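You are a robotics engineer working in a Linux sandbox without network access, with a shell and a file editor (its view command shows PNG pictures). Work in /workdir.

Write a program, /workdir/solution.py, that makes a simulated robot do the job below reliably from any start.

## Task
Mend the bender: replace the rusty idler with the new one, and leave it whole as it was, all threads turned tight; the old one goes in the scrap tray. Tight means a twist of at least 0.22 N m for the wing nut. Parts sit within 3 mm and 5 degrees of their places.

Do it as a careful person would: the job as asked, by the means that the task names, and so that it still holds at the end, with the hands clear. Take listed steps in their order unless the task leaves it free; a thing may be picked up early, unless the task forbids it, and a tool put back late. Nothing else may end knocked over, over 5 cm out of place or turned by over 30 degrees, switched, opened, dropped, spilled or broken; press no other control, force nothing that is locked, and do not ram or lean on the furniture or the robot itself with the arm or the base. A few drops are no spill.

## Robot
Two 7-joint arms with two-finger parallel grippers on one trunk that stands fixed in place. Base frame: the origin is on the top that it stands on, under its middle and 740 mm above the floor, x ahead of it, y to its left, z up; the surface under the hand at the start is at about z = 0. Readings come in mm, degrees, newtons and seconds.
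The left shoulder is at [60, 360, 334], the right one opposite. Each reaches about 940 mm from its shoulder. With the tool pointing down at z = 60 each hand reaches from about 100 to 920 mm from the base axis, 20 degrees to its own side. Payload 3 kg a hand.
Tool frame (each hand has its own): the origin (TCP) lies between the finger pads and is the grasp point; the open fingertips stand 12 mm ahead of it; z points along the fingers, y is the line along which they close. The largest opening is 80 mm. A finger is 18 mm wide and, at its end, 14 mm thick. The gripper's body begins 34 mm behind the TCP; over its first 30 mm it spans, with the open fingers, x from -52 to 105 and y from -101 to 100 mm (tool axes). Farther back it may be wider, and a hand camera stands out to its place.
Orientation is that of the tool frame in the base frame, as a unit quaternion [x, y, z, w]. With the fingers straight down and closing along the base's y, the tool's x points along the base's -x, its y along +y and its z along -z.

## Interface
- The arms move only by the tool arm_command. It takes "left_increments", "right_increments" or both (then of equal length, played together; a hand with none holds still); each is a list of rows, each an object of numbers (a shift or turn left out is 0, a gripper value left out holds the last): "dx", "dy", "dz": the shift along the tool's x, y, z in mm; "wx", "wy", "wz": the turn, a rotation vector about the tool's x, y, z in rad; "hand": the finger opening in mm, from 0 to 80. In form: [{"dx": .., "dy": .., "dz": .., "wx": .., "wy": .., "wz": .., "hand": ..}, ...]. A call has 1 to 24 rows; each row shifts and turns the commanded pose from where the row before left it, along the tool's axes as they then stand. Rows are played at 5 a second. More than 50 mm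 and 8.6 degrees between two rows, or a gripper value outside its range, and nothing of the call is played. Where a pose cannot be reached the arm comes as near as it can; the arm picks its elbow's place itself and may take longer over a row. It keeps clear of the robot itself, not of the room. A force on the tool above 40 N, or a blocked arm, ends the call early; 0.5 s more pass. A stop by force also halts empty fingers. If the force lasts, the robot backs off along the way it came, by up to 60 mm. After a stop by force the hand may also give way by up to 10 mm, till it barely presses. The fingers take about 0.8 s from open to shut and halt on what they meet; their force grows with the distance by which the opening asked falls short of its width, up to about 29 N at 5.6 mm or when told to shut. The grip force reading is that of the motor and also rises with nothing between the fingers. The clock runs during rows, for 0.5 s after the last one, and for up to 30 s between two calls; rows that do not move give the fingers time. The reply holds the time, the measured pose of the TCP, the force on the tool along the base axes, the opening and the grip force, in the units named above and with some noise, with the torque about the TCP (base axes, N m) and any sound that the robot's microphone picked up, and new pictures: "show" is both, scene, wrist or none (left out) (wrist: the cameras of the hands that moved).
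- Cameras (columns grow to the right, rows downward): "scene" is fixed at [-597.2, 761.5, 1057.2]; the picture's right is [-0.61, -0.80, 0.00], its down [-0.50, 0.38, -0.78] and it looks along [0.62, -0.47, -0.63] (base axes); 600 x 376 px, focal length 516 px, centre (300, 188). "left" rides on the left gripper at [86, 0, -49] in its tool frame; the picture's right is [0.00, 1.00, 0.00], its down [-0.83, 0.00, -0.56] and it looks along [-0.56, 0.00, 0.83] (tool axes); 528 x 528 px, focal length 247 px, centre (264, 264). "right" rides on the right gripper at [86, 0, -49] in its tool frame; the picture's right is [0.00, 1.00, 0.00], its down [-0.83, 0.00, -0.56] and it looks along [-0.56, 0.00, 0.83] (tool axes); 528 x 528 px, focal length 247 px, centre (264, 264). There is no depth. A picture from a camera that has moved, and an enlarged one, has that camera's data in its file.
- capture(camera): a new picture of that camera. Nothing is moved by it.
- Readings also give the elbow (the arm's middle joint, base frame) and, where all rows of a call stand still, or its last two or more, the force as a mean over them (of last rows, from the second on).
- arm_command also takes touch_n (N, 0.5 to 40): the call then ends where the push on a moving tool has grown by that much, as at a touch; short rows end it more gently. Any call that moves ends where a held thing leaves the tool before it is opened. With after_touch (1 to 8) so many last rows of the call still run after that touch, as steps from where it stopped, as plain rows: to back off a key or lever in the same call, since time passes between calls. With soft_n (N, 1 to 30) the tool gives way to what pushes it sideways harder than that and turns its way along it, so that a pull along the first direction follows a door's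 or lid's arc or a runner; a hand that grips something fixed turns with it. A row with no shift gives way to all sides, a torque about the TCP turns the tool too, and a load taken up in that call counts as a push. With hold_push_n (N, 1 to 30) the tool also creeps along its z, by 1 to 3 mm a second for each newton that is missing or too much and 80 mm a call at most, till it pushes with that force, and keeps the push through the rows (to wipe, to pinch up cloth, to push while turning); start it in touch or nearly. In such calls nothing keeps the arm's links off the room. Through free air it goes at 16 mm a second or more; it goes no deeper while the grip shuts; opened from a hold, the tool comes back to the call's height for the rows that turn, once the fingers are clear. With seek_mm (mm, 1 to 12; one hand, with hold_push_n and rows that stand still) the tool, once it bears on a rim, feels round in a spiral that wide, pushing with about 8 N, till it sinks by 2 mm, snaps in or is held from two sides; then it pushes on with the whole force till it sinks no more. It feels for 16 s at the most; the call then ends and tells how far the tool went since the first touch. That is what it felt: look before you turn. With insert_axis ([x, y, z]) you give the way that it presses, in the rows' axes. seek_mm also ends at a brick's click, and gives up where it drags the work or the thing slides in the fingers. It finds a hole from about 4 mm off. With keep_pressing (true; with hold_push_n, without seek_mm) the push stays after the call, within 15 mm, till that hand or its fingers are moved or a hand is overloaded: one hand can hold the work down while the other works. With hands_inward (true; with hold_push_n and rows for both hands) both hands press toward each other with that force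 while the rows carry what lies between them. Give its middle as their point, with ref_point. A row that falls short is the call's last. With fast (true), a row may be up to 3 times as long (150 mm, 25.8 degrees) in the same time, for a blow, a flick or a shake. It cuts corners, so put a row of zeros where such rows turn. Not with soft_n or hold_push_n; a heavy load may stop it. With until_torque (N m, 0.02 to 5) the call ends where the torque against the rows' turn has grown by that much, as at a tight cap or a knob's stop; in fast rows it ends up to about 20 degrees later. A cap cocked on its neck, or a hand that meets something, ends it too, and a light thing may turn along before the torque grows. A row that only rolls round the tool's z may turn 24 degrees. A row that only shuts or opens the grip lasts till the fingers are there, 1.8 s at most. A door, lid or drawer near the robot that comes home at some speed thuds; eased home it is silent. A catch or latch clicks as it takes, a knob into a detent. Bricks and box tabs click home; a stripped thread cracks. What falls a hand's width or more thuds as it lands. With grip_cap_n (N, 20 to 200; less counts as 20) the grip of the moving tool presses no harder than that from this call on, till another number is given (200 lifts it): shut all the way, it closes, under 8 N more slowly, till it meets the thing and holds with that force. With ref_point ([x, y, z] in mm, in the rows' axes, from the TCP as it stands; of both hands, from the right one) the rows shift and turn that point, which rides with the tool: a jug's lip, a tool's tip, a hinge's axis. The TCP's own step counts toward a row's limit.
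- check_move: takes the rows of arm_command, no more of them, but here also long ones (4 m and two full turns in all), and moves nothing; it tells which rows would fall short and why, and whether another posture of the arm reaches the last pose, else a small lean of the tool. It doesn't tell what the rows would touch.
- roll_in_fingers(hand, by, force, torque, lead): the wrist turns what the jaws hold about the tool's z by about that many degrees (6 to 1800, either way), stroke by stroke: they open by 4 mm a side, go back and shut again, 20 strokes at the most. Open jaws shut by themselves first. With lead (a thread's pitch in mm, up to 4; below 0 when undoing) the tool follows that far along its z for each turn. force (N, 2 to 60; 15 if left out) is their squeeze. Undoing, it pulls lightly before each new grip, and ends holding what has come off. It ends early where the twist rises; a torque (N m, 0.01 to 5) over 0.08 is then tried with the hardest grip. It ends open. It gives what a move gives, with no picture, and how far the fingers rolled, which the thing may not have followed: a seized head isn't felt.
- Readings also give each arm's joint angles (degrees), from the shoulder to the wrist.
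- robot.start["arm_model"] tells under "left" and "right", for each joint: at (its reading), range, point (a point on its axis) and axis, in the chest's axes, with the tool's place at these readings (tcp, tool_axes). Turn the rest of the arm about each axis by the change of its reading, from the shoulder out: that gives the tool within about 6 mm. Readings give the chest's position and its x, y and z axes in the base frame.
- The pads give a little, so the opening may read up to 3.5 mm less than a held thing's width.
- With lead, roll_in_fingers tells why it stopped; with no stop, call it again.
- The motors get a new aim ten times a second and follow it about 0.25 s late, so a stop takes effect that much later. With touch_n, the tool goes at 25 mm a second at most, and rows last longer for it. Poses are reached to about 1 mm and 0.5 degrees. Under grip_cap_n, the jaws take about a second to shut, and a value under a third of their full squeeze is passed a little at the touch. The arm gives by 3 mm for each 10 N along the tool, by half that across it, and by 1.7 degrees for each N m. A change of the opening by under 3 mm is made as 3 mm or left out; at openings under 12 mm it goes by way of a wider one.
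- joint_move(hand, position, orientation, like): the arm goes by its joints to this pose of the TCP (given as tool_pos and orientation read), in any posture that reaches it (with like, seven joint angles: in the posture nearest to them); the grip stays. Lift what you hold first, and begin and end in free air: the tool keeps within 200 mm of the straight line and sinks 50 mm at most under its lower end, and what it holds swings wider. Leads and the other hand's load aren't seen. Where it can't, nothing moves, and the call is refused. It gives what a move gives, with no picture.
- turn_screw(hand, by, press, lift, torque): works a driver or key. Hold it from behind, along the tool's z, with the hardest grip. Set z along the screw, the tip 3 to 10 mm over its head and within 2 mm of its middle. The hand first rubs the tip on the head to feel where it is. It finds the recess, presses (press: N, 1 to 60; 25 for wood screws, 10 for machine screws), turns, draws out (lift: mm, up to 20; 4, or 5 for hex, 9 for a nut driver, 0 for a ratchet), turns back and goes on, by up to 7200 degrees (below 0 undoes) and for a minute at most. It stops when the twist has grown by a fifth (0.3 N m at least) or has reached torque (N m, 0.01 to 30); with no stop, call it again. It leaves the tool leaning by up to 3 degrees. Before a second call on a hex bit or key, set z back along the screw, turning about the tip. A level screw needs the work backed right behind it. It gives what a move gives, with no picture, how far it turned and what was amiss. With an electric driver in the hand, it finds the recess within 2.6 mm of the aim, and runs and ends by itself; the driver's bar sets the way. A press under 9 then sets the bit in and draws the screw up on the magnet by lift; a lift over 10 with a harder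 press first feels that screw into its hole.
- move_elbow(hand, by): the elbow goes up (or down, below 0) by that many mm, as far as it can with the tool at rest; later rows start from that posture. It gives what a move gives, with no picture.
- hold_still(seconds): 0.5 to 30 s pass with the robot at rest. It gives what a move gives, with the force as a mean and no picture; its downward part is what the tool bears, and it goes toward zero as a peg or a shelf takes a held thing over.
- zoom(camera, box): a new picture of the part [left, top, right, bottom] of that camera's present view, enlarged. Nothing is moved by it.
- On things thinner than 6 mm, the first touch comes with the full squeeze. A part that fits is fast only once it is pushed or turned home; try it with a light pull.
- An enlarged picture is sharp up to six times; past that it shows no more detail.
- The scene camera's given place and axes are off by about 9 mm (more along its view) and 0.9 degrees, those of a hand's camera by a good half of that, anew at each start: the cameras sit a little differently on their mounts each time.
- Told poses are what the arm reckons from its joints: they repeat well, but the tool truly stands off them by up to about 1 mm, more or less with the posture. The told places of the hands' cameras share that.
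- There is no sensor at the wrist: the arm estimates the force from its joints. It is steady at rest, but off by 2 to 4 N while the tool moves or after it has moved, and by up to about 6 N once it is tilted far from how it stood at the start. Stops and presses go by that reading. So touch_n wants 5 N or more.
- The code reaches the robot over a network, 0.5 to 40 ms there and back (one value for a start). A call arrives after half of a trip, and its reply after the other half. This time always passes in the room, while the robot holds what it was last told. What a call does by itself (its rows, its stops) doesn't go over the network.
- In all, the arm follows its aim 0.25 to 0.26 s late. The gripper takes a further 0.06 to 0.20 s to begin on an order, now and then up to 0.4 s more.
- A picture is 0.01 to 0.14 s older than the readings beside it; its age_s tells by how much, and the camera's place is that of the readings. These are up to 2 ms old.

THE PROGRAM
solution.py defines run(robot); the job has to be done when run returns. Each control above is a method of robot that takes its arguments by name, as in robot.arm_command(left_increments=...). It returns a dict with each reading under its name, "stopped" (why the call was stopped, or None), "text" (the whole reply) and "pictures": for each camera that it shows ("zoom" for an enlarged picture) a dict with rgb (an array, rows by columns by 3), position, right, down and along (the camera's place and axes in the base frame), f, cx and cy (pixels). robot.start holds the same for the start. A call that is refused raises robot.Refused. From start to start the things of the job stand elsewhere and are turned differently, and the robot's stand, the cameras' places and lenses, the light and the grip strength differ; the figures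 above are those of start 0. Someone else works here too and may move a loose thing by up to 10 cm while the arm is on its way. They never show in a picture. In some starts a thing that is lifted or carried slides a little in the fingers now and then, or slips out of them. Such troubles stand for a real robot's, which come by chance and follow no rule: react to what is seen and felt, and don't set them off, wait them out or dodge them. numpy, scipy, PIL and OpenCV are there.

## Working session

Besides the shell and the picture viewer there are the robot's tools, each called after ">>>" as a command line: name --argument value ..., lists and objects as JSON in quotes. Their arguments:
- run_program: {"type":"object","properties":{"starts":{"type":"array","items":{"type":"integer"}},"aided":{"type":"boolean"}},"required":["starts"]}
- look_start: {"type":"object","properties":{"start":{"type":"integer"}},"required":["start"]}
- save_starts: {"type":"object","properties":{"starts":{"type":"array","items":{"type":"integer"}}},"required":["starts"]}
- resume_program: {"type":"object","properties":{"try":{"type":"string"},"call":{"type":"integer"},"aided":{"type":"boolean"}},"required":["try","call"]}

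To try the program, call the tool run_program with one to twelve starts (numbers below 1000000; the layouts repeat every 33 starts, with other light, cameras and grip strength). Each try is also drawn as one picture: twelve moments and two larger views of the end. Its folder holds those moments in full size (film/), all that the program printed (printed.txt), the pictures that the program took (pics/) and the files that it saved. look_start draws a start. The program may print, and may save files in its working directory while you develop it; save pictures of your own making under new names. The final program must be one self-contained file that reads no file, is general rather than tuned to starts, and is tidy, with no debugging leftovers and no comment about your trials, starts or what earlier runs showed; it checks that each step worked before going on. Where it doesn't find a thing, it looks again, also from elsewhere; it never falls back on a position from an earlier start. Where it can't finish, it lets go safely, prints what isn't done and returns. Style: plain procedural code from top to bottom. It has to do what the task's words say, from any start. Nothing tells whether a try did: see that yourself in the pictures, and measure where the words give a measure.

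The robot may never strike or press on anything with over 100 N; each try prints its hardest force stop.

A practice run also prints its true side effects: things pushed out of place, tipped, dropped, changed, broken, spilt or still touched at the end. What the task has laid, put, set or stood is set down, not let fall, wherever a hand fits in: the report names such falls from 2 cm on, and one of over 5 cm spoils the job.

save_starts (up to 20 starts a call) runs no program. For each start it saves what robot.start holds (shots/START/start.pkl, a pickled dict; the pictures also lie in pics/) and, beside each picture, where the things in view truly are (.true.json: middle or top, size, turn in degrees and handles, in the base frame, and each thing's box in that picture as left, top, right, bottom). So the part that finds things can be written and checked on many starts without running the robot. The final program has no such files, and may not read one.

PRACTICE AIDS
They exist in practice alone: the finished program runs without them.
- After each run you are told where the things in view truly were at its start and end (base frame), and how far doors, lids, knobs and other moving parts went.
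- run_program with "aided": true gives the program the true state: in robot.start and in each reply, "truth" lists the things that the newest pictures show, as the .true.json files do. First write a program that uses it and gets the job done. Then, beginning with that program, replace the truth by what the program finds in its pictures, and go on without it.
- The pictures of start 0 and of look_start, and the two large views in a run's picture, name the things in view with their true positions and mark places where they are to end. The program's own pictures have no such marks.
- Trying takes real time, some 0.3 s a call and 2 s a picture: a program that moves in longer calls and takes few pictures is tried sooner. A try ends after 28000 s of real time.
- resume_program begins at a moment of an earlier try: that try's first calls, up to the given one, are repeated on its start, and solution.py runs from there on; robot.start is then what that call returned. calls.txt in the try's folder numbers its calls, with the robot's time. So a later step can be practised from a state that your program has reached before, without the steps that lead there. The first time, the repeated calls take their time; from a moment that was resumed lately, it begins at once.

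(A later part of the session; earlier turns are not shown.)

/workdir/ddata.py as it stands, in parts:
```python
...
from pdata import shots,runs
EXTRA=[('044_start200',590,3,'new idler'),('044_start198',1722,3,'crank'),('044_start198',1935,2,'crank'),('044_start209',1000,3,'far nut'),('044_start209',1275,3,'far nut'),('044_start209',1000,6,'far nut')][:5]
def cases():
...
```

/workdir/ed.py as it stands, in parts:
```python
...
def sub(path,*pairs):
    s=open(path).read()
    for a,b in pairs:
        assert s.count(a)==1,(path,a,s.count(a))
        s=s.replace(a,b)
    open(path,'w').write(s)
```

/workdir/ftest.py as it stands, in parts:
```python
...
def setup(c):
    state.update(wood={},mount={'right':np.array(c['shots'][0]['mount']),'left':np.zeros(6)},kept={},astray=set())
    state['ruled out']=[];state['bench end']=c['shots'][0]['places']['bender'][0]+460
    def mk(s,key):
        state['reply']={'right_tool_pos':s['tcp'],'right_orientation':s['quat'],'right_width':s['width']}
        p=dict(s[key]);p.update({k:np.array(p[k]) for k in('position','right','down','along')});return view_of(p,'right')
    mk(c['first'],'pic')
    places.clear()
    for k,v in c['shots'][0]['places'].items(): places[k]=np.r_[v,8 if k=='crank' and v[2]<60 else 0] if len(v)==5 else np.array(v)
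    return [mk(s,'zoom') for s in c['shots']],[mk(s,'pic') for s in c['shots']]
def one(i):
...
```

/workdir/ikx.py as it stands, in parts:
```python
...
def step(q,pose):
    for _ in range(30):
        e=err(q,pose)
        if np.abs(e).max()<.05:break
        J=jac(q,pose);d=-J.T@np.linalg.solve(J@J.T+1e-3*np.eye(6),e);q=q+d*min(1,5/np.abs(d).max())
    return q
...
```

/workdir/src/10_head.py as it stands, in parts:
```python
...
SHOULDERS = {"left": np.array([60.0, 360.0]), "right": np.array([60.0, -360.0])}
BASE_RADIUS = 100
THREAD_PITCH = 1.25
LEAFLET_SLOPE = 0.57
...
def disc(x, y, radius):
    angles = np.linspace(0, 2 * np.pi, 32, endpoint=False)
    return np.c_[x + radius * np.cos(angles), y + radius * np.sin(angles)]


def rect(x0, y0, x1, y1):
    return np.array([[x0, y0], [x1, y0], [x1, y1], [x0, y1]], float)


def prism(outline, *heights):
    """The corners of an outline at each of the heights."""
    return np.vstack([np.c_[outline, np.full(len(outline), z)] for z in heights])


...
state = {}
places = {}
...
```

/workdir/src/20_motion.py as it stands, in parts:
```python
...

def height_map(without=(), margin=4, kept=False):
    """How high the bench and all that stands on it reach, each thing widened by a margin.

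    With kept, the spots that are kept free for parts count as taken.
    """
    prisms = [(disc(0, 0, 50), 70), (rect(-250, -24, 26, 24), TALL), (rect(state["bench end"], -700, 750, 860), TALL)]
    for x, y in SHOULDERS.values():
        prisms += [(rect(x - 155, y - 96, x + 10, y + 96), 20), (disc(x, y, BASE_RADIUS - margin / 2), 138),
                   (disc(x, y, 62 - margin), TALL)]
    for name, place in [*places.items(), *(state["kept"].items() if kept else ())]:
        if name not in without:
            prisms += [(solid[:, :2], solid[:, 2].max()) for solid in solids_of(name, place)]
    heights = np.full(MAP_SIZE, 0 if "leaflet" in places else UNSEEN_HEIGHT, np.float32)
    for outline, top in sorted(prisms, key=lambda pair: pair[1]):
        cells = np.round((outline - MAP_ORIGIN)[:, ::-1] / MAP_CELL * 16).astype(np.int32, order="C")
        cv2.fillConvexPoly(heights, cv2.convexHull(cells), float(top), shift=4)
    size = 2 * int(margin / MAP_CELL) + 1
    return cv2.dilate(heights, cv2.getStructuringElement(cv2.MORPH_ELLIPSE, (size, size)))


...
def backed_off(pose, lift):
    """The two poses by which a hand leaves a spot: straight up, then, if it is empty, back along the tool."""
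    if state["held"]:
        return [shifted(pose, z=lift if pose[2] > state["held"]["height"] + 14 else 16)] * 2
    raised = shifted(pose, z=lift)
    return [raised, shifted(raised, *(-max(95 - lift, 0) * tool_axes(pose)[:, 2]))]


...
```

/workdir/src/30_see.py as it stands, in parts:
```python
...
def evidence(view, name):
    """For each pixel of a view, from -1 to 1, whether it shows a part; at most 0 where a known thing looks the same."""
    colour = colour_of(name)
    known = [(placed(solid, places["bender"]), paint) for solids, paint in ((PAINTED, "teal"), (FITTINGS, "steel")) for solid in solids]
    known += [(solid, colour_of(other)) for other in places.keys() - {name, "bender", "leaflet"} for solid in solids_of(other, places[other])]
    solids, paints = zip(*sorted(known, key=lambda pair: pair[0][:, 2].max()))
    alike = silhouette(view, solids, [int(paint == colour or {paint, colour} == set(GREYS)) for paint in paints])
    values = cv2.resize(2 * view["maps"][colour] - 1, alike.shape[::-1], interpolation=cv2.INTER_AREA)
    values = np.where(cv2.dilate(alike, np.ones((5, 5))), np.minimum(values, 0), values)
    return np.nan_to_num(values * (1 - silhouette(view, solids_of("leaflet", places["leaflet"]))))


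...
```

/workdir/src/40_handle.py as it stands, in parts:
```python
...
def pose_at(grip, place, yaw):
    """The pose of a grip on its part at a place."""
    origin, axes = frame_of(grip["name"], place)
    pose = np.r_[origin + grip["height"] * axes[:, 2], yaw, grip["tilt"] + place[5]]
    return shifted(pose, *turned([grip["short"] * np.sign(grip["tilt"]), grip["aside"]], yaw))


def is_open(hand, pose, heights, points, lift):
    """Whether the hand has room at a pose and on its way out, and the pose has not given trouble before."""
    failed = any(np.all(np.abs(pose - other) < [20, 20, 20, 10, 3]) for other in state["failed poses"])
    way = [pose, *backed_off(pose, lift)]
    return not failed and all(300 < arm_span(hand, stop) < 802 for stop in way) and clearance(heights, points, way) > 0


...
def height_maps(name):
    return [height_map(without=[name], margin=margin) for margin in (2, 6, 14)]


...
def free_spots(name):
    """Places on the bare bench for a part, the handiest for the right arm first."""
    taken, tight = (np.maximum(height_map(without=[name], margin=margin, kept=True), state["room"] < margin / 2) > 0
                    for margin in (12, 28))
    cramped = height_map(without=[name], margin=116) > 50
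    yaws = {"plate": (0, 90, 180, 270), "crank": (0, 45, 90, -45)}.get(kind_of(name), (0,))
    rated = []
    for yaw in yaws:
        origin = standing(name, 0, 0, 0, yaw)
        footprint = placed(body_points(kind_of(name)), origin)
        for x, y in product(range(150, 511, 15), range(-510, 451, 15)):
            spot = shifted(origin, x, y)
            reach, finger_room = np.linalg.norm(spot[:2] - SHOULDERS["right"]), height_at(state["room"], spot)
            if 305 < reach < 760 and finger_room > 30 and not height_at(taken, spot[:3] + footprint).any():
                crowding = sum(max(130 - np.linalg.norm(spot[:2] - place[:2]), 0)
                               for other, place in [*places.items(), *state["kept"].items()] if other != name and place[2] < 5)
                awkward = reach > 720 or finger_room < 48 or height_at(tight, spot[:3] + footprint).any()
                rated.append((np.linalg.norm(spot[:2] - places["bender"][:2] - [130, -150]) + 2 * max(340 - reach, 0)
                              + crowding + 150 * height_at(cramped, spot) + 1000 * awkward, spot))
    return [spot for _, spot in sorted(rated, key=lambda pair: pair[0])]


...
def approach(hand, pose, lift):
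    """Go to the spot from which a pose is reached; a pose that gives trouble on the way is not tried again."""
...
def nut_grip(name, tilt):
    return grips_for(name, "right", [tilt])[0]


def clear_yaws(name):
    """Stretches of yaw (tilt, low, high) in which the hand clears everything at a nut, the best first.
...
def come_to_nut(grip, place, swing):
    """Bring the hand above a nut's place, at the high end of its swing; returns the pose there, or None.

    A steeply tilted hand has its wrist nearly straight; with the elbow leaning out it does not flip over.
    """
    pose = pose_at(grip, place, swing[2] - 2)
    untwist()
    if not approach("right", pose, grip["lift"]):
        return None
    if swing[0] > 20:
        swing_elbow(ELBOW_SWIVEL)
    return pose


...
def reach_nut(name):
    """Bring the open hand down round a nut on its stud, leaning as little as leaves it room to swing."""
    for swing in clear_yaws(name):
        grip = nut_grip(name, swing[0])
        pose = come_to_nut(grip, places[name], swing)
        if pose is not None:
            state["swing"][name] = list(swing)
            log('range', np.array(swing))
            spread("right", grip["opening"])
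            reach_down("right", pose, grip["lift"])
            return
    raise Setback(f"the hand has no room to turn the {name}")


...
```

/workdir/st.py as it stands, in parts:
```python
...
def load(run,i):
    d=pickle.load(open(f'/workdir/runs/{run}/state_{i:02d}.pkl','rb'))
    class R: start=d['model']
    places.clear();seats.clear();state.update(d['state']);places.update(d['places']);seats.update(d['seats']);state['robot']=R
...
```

View /tmp/m.png

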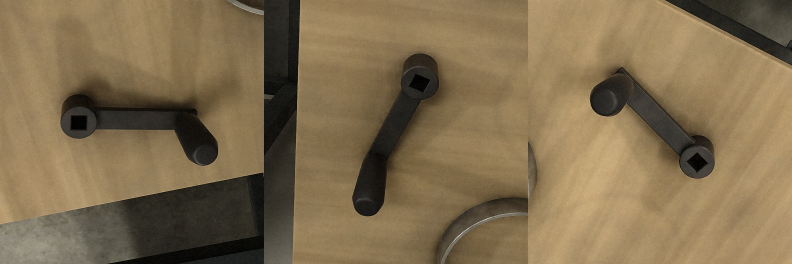

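```bash
cd /workdir && python3 - <<'E'
from ed import sub
sub('src/10_head.py',("BASE_RADIUS = 100\n",""))
sub('src/20_motion.py',("def height_map(without=(), margin=4, kept=False):","def height_map(without=(), margin=4, kept=False, arm_bases=103):"),
("disc(x, y, BASE_RADIUS - margin / 2)","disc(x, y, arm_bases - margin / 2)"),
("    With kept, the spots that are kept free for parts count as taken.\n","    With kept, the spots that are kept free for parts count as taken. arm_bases is the radius that the arms keep from these.\n"))
sub('src/40_handle.py',("    return [height_map(without=[name], margin=margin) for margin in (2, 6, 14)]","    return [height_map(without=[name], margin=margin, arm_bases=100 if margin == 2 else 103) for margin in (2, 6, 14)]"),
("        for x, y in product(range(150, 511, 15), range(-510, 451, 15)):","        for x, y in product(range(150, 511, 15), range(-510, 451, 15)):"),
("            if 305 < reach < 760 and finger_room > 30 and not","            if 305 < reach < 760 and finger_room > 30 and y > state[\"bench side\"] + 85 and not"),
("    pose = pose_at(grip, place, swing[2] - 2)\n","    pose = pose_at(grip, place, swing[2] - 6)\n"),
('''    for swing in clear_yaws(name):
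        grip = nut_grip(name, swing[0])
        pose = come_to_nut(grip, places[name], swing)
        if pose is not None:
            state["swing"][name] = list(swing)
''','''    for (tilt, low, high), less in product(clear_yaws(name), (0, 6, 12)):
        grip, swing = nut_grip(name, tilt), [tilt, low, high - less]
        pose = come_to_nut(grip, places[name], swing)
        if pose is not None:
            state["swing"][name] = swing
'''),
('''    if not approach("right", pose, grip["lift"]):
        return None
''','''    if has_failed(pose, 3) or not approach("right", pose, grip["lift"]):
        return None
'''),
('''def is_open(hand, pose, heights, points, lift):
    """Whether the hand has room at a pose and on its way out, and the pose has not given trouble before."""
    failed = any(np.all(np.abs(pose - other) < [20, 20, 20, 10, 3]) for other in state["failed poses"])
    way = [pose, *backed_off(pose, lift)]
    return not failed and all(''','''def has_failed(pose, within=10):
    """Whether a pose like this one, with its yaw within so many degrees, has given trouble in this step."""
    return any(np.all(np.abs(pose - other) < [20, 20, 20, within, 3]) for other in state["failed poses"])


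def is_open(hand, pose, heights, points, lift):
    """Whether the hand has room at a pose and on its way out, and the pose has not given trouble before."""
    way = [pose, *backed_off(pose, lift)]
    return not has_failed(pose) and all('''),
)
sub('src/30_see.py',
('''    solids, paints = zip(*sorted(known''','''    known.append((prism(rect(-200, state["bench side"] - 300, 750, state["bench side"] + 4), 0), "black"))
    solids, paints = zip(*sorted(known'''))
sub('ftest.py',("state['ruled out']=[];","state['ruled out']=[];state['bench side']=-490 if '246' in c['run'] else -700;"))
sub('ddata.py',("('044_start209',1000,6,'far nut')][:5]","('046_start246',200,3,'crank')]"))
E
rm /tmp/cases.pkl; ./res.sh t_job.py - ; python3 - <<'E'
from ftest import *
print(one(75)[1])
E
grep -n "bench end" runs/046_start246/log.txt | head -1; python3 - <<'E'
import pickle,glob
for f in sorted(glob.glob('/workdir/runs/046*/state_00.pkl')):
    d=pickle.load(open(f,'rb'));print(f[18:26],d['state']['bench end'],d['state']['bench side'],d['places']['bender'][:2].round(),end='; ')
E
```

```text
75 246 crank       z 30 tilt   9/  8 err [ 1 -1  0] sc 0.55 /free 0.96 sc 0.55 3s 
start231 582.0 -502.0 [120. 150.]; start233 630.0 -550.0 [170. 100.]; start234 580.0 -498.0 [119. 151.]; start237 628.0 -550.0 [170. 100.]; start239 580.0 -498.0 [119. 150.]; start240 580.0 -500.0 [120. 151.]; start241 580.0 -500.0 [120. 150.]; start246 580.0 -498.0 [120. 150.]; start247 582.0 -502.0 [121. 150.]; start251 630.0 -650.0 [170.   0.]; start259 578.0 -500.0 [119. 151.]; start261 630.0 -548.0 [170. 101.]; 
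```

>>> run_program --starts '[231,232,234,236,239,240,241,243,246,247,253,259]' --aided true

```text
start 231: the program ran to its end; ended at 1588 s after 1062 calls; force stops 0; side effects: none; picture: runs/047_start231/film.png
truly, at the start (base frame, mm): idler middle [106.0, 192.0, 31.0], turned -90.0 degrees; idler middle [232.0, 94.0, 15.0], turned -100.0 degrees; top plate middle [122.0, 150.0, 57.0], turned -90.0 degrees; crank middle [175.0, 150.0, 100.0], turned 0.0 degrees; wing nut middle [120.0, 242.0, 65.0], turned -90.0 degrees; wing nut middle [120.0, 58.0, 65.0], turned -90.0 degrees; shaft cap middle [137.0, 150.0, 102.0], turned -90.0 degrees; rusty idler middle [106.0, 108.0, 31.0], turned -90.0 degrees; scrap tray top [160.0, -170.0, 4.0], turned -90.0 degrees; rolled hoop middle [460.0, -310.0, 10.0], turned -90.0 degrees; rolled hoop middle [440.0, -150.0, 10.0], turned -90.0 degrees; leaflet middle [429.0, 367.0, 133.0], turned -84.0 degrees; scrap tray middle [160.0, -170.0, 15.0], turned -90.0 degrees
truly, at the end (base frame, mm): idler middle [106.0, 192.0, 31.0], turned -90.0 degrees; idler middle [106.0, 108.0, 31.0], turned -144.0 degrees; drive roller middle [136.0, 150.0, 59.0], turned -90.0 degrees; top plate middle [121.0, 149.0, 57.0], turned -90.0 degrees; crank middle [175.0, 150.0, 100.0], turned 0.0 degrees; wing nut middle [120.0, 242.0, 65.0], turned -39.0 degrees; wing nut middle [120.0, 58.0, 65.0], turned -106.0 degrees; shaft cap middle [137.0, 150.0, 102.0], turned -90.0 degrees; rusty idler middle [175.0, -149.0, 19.0], turned -156.0 degrees; scrap tray top [160.0, -170.0, 4.0], turned -90.0 degrees; leaflet middle [429.0, 367.0, 133.0], turned -84.0 degrees
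all done

start 232: the program ran to its end; ended at 1739 s after 2499 calls; force stops 1, the hardest at 40 N; side effects: none; picture: runs/047_start232/film.png
truly, at the start (base frame, mm): idler middle [106.0, 192.0, 31.0], turned -90.0 degrees; top plate middle [122.0, 150.0, 57.0], turned -90.0 degrees; crank middle [175.0, 150.0, 100.0], turned 0.0 degrees; wing nut middle [120.0, 58.0, 65.0], turned -90.0 degrees; shaft cap middle [137.0, 150.0, 102.0], turned -90.0 degrees; rusty idler middle [106.0, 108.0, 31.0], turned -90.0 degrees; scrap tray top [160.0, -170.0, 4.0], turned -90.0 degrees; rolled hoop middle [460.0, -310.0, 10.0], turned -90.0 degrees; rolled hoop middle [440.0, -150.0, 10.0], turned -90.0 degrees; leaflet middle [441.0, 410.0, 133.0], turned -87.0 degrees; scrap tray middle [160.0, -170.0, 15.0], turned -90.0 degrees
truly, at the end (base frame, mm): idler middle [106.0, 192.0, 31.0], turned -90.0 degrees; idler middle [106.0, 108.0, 31.0], turned -122.0 degrees; drive roller middle [136.0, 150.0, 59.0], turned -91.0 degrees; top plate middle [121.0, 150.0, 57.0], turned -90.0 degrees; crank middle [175.0, 149.0, 101.0], turned -1.0 degrees; wing nut middle [120.0, 242.0, 65.0], turned -36.0 degrees; wing nut middle [120.0, 58.0, 65.0], turned -103.0 degrees; shaft cap middle [136.0, 150.0, 102.0], turned -90.0 degrees; rusty idler middle [173.0, -151.0, 19.0], turned -158.0 degrees; scrap tray top [160.0, -170.0, 4.0], turned -90.0 degrees; leaflet middle [441.0, 410.0, 133.0], turned -87.0 degrees
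the fingers did not close on the new idler
the right hand did not get through: out of reach
all done

start 234: the program ran to its end; ended at 1673 s after 1533 calls; force stops 1, the hardest at 40 N; side effects: none; picture: runs/047_start234/film.png
truly, at the start (base frame, mm): idler middle [106.0, 192.0, 31.0], turned -90.0 degrees; idler middle [206.0, 415.0, 15.0], turned 90.0 degrees; top plate middle [122.0, 150.0, 57.0], turned -90.0 degrees; crank middle [175.0, 150.0, 100.0], turned 0.0 degrees; wing nut middle [120.0, 58.0, 65.0], turned -90.0 degrees; shaft cap middle [137.0, 150.0, 102.0], turned -90.0 degrees; rusty idler middle [106.0, 108.0, 31.0], turned -90.0 degrees; scrap tray top [160.0, -170.0, 4.0], turned -90.0 degrees; rolled hoop middle [460.0, -310.0, 10.0], turned -90.0 degrees; rolled hoop middle [440.0, -150.0, 10.0], turned -90.0 degrees; leaflet middle [422.0, 374.0, 133.0], turned -88.0 degrees; scrap tray middle [160.0, -170.0, 15.0], turned -90.0 degrees
truly, at the end (base frame, mm): idler middle [106.0, 192.0, 31.0], turned -90.0 degrees; idler middle [106.0, 108.0, 31.0], turned 19.0 degrees; drive roller middle [137.0, 150.0, 59.0], turned -90.0 degrees; top plate middle [122.0, 150.0, 57.0], turned -90.0 degrees; crank middle [176.0, 150.0, 100.0], turned 0.0 degrees; wing nut middle [120.0, 242.0, 65.0], turned -38.0 degrees; wing nut middle [120.0, 58.0, 65.0], turned -122.0 degrees; shaft cap middle [137.0, 150.0, 102.0], turned -90.0 degrees; rusty idler middle [176.0, -149.0, 19.0], turned -154.0 degrees; scrap tray top [160.0, -170.0, 4.0], turned -90.0 degrees; leaflet middle [422.0, 374.0, 133.0], turned -88.0 degrees
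all done

start 236: the program ran to its end; ended at 1927 s after 1320 calls; force stops 0; side effects: none; picture: runs/047_start236/film.png
truly, at the start (base frame, mm): crank middle [175.0, 150.0, 100.0], turned 0.0 degrees; leaflet middle [409.0, 412.0, 133.0], turned -93.0 degrees; rolled hoop middle [460.0, -310.0, 10.0], turned -90.0 degrees; rolled hoop middle [440.0, -150.0, 10.0], turned -90.0 degrees
truly, at the end (base frame, mm): idler middle [106.0, 192.0, 31.0], turned -90.0 degrees; idler middle [235.0, 164.0, 15.0], turned -132.0 degrees; drive roller middle [136.0, 150.0, 59.0], turned -90.0 degrees; top plate middle [121.0, 150.0, 57.0], turned -90.0 degrees; crank middle [402.0, 45.0, 30.0], turned 1.0 degrees; wing nut middle [120.0, 242.0, 72.0], turned -56.0 degrees; wing nut middle [329.0, -150.0, 12.0], turned 99.0 degrees; shaft cap middle [360.0, -74.0, 10.0], turned -128.0 degrees; scrap tray top [160.0, -170.0, 4.0], turned -90.0 degrees; leaflet middle [409.0, 412.0, 133.0], turned -93.0 degrees
the far nut slipped out of the fingers
no grip reaches the fallen far nut
no grip reaches the fallen far nut
no grip reaches the fallen far nut
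no grip reaches the fallen far nut
no grip reaches the fallen far nut
no grip reaches the fallen far nut
no grip reaches the fallen far nut
no grip reaches the fallen far nut
no grip reaches the fallen far nut
Not done: undo the far wing nut

start 239: the program ran to its end; ended at 1677 s after 1140 calls; force stops 0; side effects: none; picture: runs/047_start239/film.png
truly, at the start (base frame, mm): idler middle [106.0, 192.0, 31.0], turned -90.0 degrees; idler middle [17.0, 150.0, 15.0], turned -119.0 degrees; top plate middle [122.0, 150.0, 57.0], turned -90.0 degrees; crank middle [175.0, 150.0, 100.0], turned 0.0 degrees; wing nut middle [120.0, 242.0, 65.0], turned -90.0 degrees; wing nut middle [120.0, 58.0, 65.0], turned -90.0 degrees; shaft cap middle [137.0, 150.0, 102.0], turned -90.0 degrees; scrap tray top [160.0, -170.0, 4.0], turned -90.0 degrees; rolled hoop middle [460.0, -310.0, 10.0], turned -90.0 degrees; leaflet middle [400.0, 269.0, 133.0], turned -106.0 degrees; rolled hoop middle [440.0, -150.0, 10.0], turned -90.0 degrees
truly, at the end (base frame, mm): idler middle [106.0, 192.0, 31.0], turned -90.0 degrees; drive roller middle [136.0, 150.0, 59.0], turned -89.0 degrees; top plate middle [121.0, 149.0, 57.0], turned -90.0 degrees; crank middle [175.0, 150.0, 101.0], turned 1.0 degrees; wing nut middle [120.0, 242.0, 65.0], turned -66.0 degrees; wing nut middle [120.0, 58.0, 65.0], turned -99.0 degrees; shaft cap middle [137.0, 150.0, 102.0], turned 171.0 degrees; rusty idler middle [175.0, -150.0, 19.0], turned 45.0 degrees; scrap tray top [160.0, -170.0, 4.0], turned -90.0 degrees; leaflet middle [400.0, 269.0, 133.0], turned -106.0 degrees
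the cap does not snap on
all done

start 240: the program ran to its end; ended at 1750 s after 1211 calls; force stops 1, the hardest at 40 N; side effects: none; picture: runs/047_start240/film.png
truly, at the start (base frame, mm): top plate middle [122.0, 150.0, 57.0], turned -90.0 degrees; crank middle [175.0, 150.0, 100.0], turned 0.0 degrees; wing nut middle [120.0, 242.0, 65.0], turned -90.0 degrees; shaft cap middle [137.0, 150.0, 102.0], turned -90.0 degrees; scrap tray top [160.0, -170.0, 4.0], turned -90.0 degrees; rolled hoop middle [460.0, -310.0, 10.0], turned -90.0 degrees; rolled hoop middle [440.0, -150.0, 10.0], turned -90.0 degrees; leaflet middle [403.0, 225.0, 133.0], turned -77.0 degrees
truly, at the end (base frame, mm): idler middle [106.0, 108.0, 31.0], turned -55.0 degrees; drive roller middle [137.0, 150.0, 59.0], turned -89.0 degrees; top plate middle [122.0, 150.0, 57.0], turned -90.0 degrees; crank middle [176.0, 150.0, 100.0], turned 1.0 degrees; wing nut middle [120.0, 242.0, 65.0], turned -68.0 degrees; wing nut middle [120.0, 58.0, 65.0], turned -112.0 degrees; shaft cap middle [137.0, 150.0, 102.0], turned -71.0 degrees; rusty idler middle [176.0, -149.0, 19.0], turned 94.0 degrees; scrap tray top [160.0, -170.0, 4.0], turned -90.0 degrees; leaflet middle [403.0, 225.0, 133.0], turned -77.0 degrees
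the right hand did not get through: out of reach
the fingers did not close on the cap
all done

start 241: the program ran to its end; ended at 1488 s after 1026 calls; force stops 0; side effects: none; picture: runs/047_start241/film.png
truly, at the start (base frame, mm): idler middle [106.0, 192.0, 31.0], turned -90.0 degrees; idler middle [262.0, 65.0, 15.0], turned 33.0 degrees; top plate middle [122.0, 150.0, 57.0], turned -90.0 degrees; crank middle [175.0, 150.0, 100.0], turned 0.0 degrees; wing nut middle [120.0, 242.0, 65.0], turned -90.0 degrees; wing nut middle [120.0, 58.0, 65.0], turned -90.0 degrees; shaft cap middle [137.0, 150.0, 102.0], turned -90.0 degrees; rusty idler middle [106.0, 108.0, 31.0], turned -90.0 degrees; scrap tray top [160.0, -170.0, 4.0], turned -90.0 degrees; leaflet middle [379.0, 405.0, 133.0], turned -77.0 degrees; rolled hoop middle [460.0, -310.0, 10.0], turned -90.0 degrees; rolled hoop middle [440.0, -150.0, 10.0], turned -90.0 degrees
truly, at the end (base frame, mm): idler middle [106.0, 192.0, 31.0], turned -90.0 degrees; idler middle [106.0, 108.0, 31.0], turned 23.0 degrees; drive roller middle [137.0, 150.0, 59.0], turned -91.0 degrees; top plate middle [122.0, 150.0, 57.0], turned -90.0 degrees; crank middle [176.0, 149.0, 100.0], turned -1.0 degrees; wing nut middle [120.0, 242.0, 65.0], turned -45.0 degrees; wing nut middle [120.0, 58.0, 65.0], turned -106.0 degrees; shaft cap middle [137.0, 150.0, 102.0], turned -90.0 degrees; rusty idler middle [176.0, -149.0, 19.0], turned 160.0 degrees; scrap tray top [160.0, -170.0, 4.0], turned -90.0 degrees; leaflet middle [379.0, 405.0, 133.0], turned -77.0 degrees
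all done

start 243: the program ran to its end; ended at 411 s after 302 calls; force stops 0; side effects: none; picture: runs/047_start243/film.png
truly, at the start (base frame, mm): idler middle [106.0, 192.0, 31.0], turned -90.0 degrees; idler middle [29.0, 167.0, 15.0], turned 19.0 degrees; top plate middle [122.0, 150.0, 57.0], turned -90.0 degrees; crank middle [175.0, 150.0, 100.0], turned 0.0 degrees; wing nut middle [120.0, 242.0, 65.0], turned -90.0 degrees; wing nut middle [120.0, 58.0, 65.0], turned -90.0 degrees; shaft cap middle [137.0, 150.0, 102.0], turned -90.0 degrees; rusty idler middle [106.0, 108.0, 31.0], turned -90.0 degrees; scrap tray top [160.0, -170.0, 4.0], turned -90.0 degrees; rolled hoop middle [460.0, -310.0, 10.0], turned -90.0 degrees; rolled hoop middle [440.0, -150.0, 10.0], turned -90.0 degrees; leaflet middle [332.0, 469.0, 133.0], turned -109.0 degrees; scrap tray middle [160.0, -170.0, 15.0], turned -90.0 degrees
truly, at the end (base frame, mm): idler middle [106.0, 192.0, 31.0], turned -90.0 degrees; idler middle [29.0, 167.0, 15.0], turned 19.0 degrees; drive roller middle [136.0, 150.0, 59.0], turned -91.0 degrees; top plate middle [122.0, 150.0, 57.0], turned -90.0 degrees; crank middle [391.0, -43.0, 30.0], turned 46.0 degrees; wing nut middle [120.0, 242.0, 65.0], turned -90.0 degrees; wing nut middle [330.0, -151.0, 12.0], turned 94.0 degrees; shaft cap middle [361.0, 74.0, 10.0], turned -116.0 degrees; rusty idler middle [106.0, 108.0, 31.0], turned -90.0 degrees; scrap tray top [160.0, -170.0, 4.0], turned -90.0 degrees; leaflet middle [332.0, 469.0, 133.0], turned -109.0 degrees
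the hand has no room to turn the far nut
the hand has no room to turn the far nut
the hand has no room to turn the far nut
the hand has no room to turn the far nut
the hand has no room to turn the far nut
the hand has no room to turn the far nut
the hand has no room to turn the far nut
the hand has no room to turn the far nut
the hand has no room to turn the far nut
the hand has no room to turn the far nut
Not done: undo the far wing nut

start 246: the program ran to its end; ended at 2073 s after 2070 calls; force stops 0; side effects: none; picture: runs/047_start246/film.png
truly, at the start (base frame, mm): idler middle [106.0, 192.0, 31.0], turned -90.0 degrees; idler middle [166.0, 401.0, 15.0], turned -87.0 degrees; top plate middle [122.0, 150.0, 57.0], turned -90.0 degrees; crank middle [175.0, 150.0, 100.0], turned 0.0 degrees; wing nut middle [120.0, 242.0, 65.0], turned -90.0 degrees; wing nut middle [120.0, 58.0, 65.0], turned -90.0 degrees; shaft cap middle [137.0, 150.0, 102.0], turned -90.0 degrees; rusty idler middle [106.0, 108.0, 31.0], turned -90.0 degrees; leaflet middle [408.0, 394.0, 133.0], turned -81.0 degrees; rolled hoop middle [460.0, -310.0, 10.0], turned -90.0 degrees; rolled hoop middle [440.0, -150.0, 10.0], turned -90.0 degrees; scrap tray middle [160.0, -170.0, 15.0], turned -90.0 degrees
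truly, at the end (base frame, mm): idler middle [106.0, 192.0, 31.0], turned -90.0 degrees; idler middle [166.0, 401.0, 15.0], turned -87.0 degrees; drive roller middle [136.0, 150.0, 59.0], turned -90.0 degrees; top plate middle [154.0, 65.0, 43.0], turned -112.0 degrees; crank middle [433.0, 45.0, 30.0], turned 0.0 degrees; wing nut middle [181.0, -14.0, 12.0], turned 71.0 degrees; wing nut middle [330.0, -149.0, 12.0], turned 98.0 degrees; shaft cap middle [360.0, -75.0, 10.0], turned -137.0 degrees; rusty idler middle [106.0, 108.0, 31.0], turned -90.0 degrees; scrap tray top [160.0, -170.0, 4.0], turned -90.0 degrees; leaflet middle [408.0, 394.0, 133.0], turned -81.0 degrees
the plate slipped out of the fingers
the fingers did not close on the plate
the plate is not to be seen
the plate is not to be seen
the plate is not to be seen
the plate is not to be seen
the plate is not to be seen
the plate is not to be seen
the fingers did not close on the plate
the fingers did not close on the plate
Not done: take off the top plate

start 247: the program ran to its end; ended at 1831 s after 1354 calls; force stops 3, the hardest at 48 N; side effects: none; picture: runs/047_start247/film.png
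truly, at the start (base frame, mm): idler middle [106.0, 192.0, 31.0], turned -90.0 degrees; top plate middle [122.0, 150.0, 57.0], turned -90.0 degrees; crank middle [175.0, 150.0, 100.0], turned 0.0 degrees; wing nut middle [120.0, 242.0, 65.0], turned -90.0 degrees; wing nut middle [120.0, 58.0, 65.0], turned -90.0 degrees; shaft cap middle [137.0, 150.0, 102.0], turned -90.0 degrees; rusty idler middle [106.0, 108.0, 31.0], turned -90.0 degrees; scrap tray top [160.0, -170.0, 4.0], turned -90.0 degrees; leaflet middle [385.0, 409.0, 133.0], turned -85.0 degrees; rolled hoop middle [460.0, -310.0, 10.0], turned -90.0 degrees; rolled hoop middle [440.0, -150.0, 10.0], turned -90.0 degrees; scrap tray middle [160.0, -170.0, 15.0], turned -90.0 degrees
truly, at the end (base frame, mm): idler middle [106.0, 192.0, 31.0], turned -90.0 degrees; idler middle [106.0, 108.0, 31.0], turned 172.0 degrees; drive roller middle [137.0, 150.0, 59.0], turned -91.0 degrees; top plate middle [122.0, 150.0, 57.0], turned -90.0 degrees; crank middle [177.0, 149.0, 100.0], turned -1.0 degrees; wing nut middle [120.0, 242.0, 65.0], turned -30.0 degrees; wing nut middle [120.0, 58.0, 65.0], turned -106.0 degrees; shaft cap middle [138.0, 150.0, 102.0], turned -91.0 degrees; rusty idler middle [176.0, -150.0, 19.0], turned -161.0 degrees; scrap tray top [160.0, -170.0, 4.0], turned -90.0 degrees; leaflet middle [385.0, 409.0, 133.0], turned -85.0 degrees
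the left hand did not get through: stopped in row 6 (left hand): the force on the tool passed its limit at 48 N (the readings are from after the stop); the commanded pose is now the measured one
the left hand did not get through: stopped in row 6 (left hand): the force on the tool passed its limit at 40 N (the readings are from after the stop); the commanded pose is now the measured one
all done

start 253: the program ran to its end; ended at 1642 s after 1105 calls; force stops 1, the hardest at 47 N; side effects: none; picture: runs/047_start253/film.png
truly, at the start (base frame, mm): idler middle [106.0, 192.0, 31.0], turned -90.0 degrees; idler middle [0.0, 214.0, 15.0], turned -154.0 degrees; top plate middle [122.0, 150.0, 57.0], turned -90.0 degrees; crank middle [175.0, 150.0, 100.0], turned 0.0 degrees; wing nut middle [120.0, 242.0, 65.0], turned -90.0 degrees; wing nut middle [120.0, 58.0, 65.0], turned -90.0 degrees; shaft cap middle [137.0, 150.0, 102.0], turned -90.0 degrees; rusty idler middle [106.0, 108.0, 31.0], turned -90.0 degrees; scrap tray top [160.0, -170.0, 4.0], turned -90.0 degrees; leaflet middle [347.0, 470.0, 133.0], turned -100.0 degrees; rolled hoop middle [460.0, -310.0, 10.0], turned -90.0 degrees; rolled hoop middle [440.0, -150.0, 10.0], turned -90.0 degrees; scrap tray middle [160.0, -170.0, 15.0], turned -90.0 degrees
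truly, at the end (base frame, mm): idler middle [106.0, 192.0, 31.0], turned -90.0 degrees; idler middle [106.0, 108.0, 31.0], turned -163.0 degrees; drive roller middle [136.0, 150.0, 59.0], turned -90.0 degrees; top plate middle [122.0, 149.0, 57.0], turned -90.0 degrees; crank middle [176.0, 150.0, 100.0], turned 0.0 degrees; wing nut middle [120.0, 242.0, 65.0], turned -44.0 degrees; wing nut middle [120.0, 58.0, 65.0], turned -102.0 degrees; shaft cap middle [137.0, 150.0, 102.0], turned -90.0 degrees; rusty idler middle [175.0, -150.0, 19.0], turned -154.0 degrees; scrap tray top [160.0, -170.0, 4.0], turned -90.0 degrees; leaflet middle [347.0, 470.0, 133.0], turned -100.0 degrees
the fingers did not close on the far nut
the right hand did not get through: out of reach
all done

start 259: the program ran to its end; ended at 1662 s after 1147 calls; force stops 0; side effects: none; picture: runs/047_start259/film.png
truly, at the start (base frame, mm): idler middle [106.0, 192.0, 31.0], turned -90.0 degrees; idler middle [10.0, 149.0, 15.0], turned -163.0 degrees; top plate middle [122.0, 150.0, 57.0], turned -90.0 degrees; crank middle [175.0, 150.0, 100.0], turned 0.0 degrees; wing nut middle [120.0, 242.0, 65.0], turned -90.0 degrees; wing nut middle [120.0, 58.0, 65.0], turned -90.0 degrees; shaft cap middle [137.0, 150.0, 102.0], turned -90.0 degrees; rusty idler middle [106.0, 108.0, 31.0], turned -90.0 degrees; rolled hoop middle [460.0, -310.0, 10.0], turned -90.0 degrees; rolled hoop middle [440.0, -150.0, 10.0], turned -90.0 degrees; leaflet middle [429.0, 397.0, 133.0], turned -86.0 degrees; scrap tray middle [160.0, -170.0, 15.0], turned -90.0 degrees
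truly, at the end (base frame, mm): idler middle [106.0, 192.0, 31.0], turned -90.0 degrees; idler middle [106.0, 108.0, 31.0], turned 57.0 degrees; drive roller middle [137.0, 150.0, 59.0], turned -89.0 degrees; top plate middle [122.0, 150.0, 57.0], turned -90.0 degrees; crank middle [176.0, 151.0, 100.0], turned 1.0 degrees; wing nut middle [120.0, 242.0, 65.0], turned -42.0 degrees; wing nut middle [120.0, 58.0, 65.0], turned -113.0 degrees; shaft cap middle [137.0, 150.0, 102.0], turned -90.0 degrees; rusty idler middle [173.0, -150.0, 19.0], turned -158.0 degrees; scrap tray top [160.0, -170.0, 4.0], turned -90.0 degrees; leaflet middle [429.0, 397.0, 133.0], turned -86.0 degrees
the fingers did not close on the far nut
all done
```

```bash
cd /workdir; ls; wc -l src/*.py; ls runs/047* | head -30
```

```text
chk.py
chks.sh
crops.py
ddata.py
dev.py
ed.py
ftest.py
ikx.py
last.sh
lay.py
layouts.pkl
layouts.py
lib0.py
mk.sh
mklay.py
mont.py
off.py
offl.py
pdata.py
pics
ptest.py
res.sh
runs
shots
show.sh
solution.py
src
src_041
src_042
src_044
st.py
start0
sumlog.sh
t.py
t_aid.py
t_data.py
t_drop.py
t_fetch.py
t_job.py
t_x.py
zs.py
  119 src/10_head.py
  367 src/20_motion.py
  281 src/30_see.py
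  239 src/35_find.py
  520 src/40_handle.py
  207 src/50_run.py
   70 src/dev.py
 1803 total
runs/047_start231:
calls.txt
film
film.png
log.txt
pics
printed.txt
solution.py
state_00.pkl
state_01.pkl
state_02.pkl
state_03.pkl
state_04.pkl
state_05.pkl
state_06.pkl
state_07.pkl
state_08.pkl
state_09.pkl
state_10.pkl
state_11.pkl
state_12.pkl
truth.jsonl

runs/047_start232:
calls.txt
film
film.png
log.txt
pics
printed.txt
```

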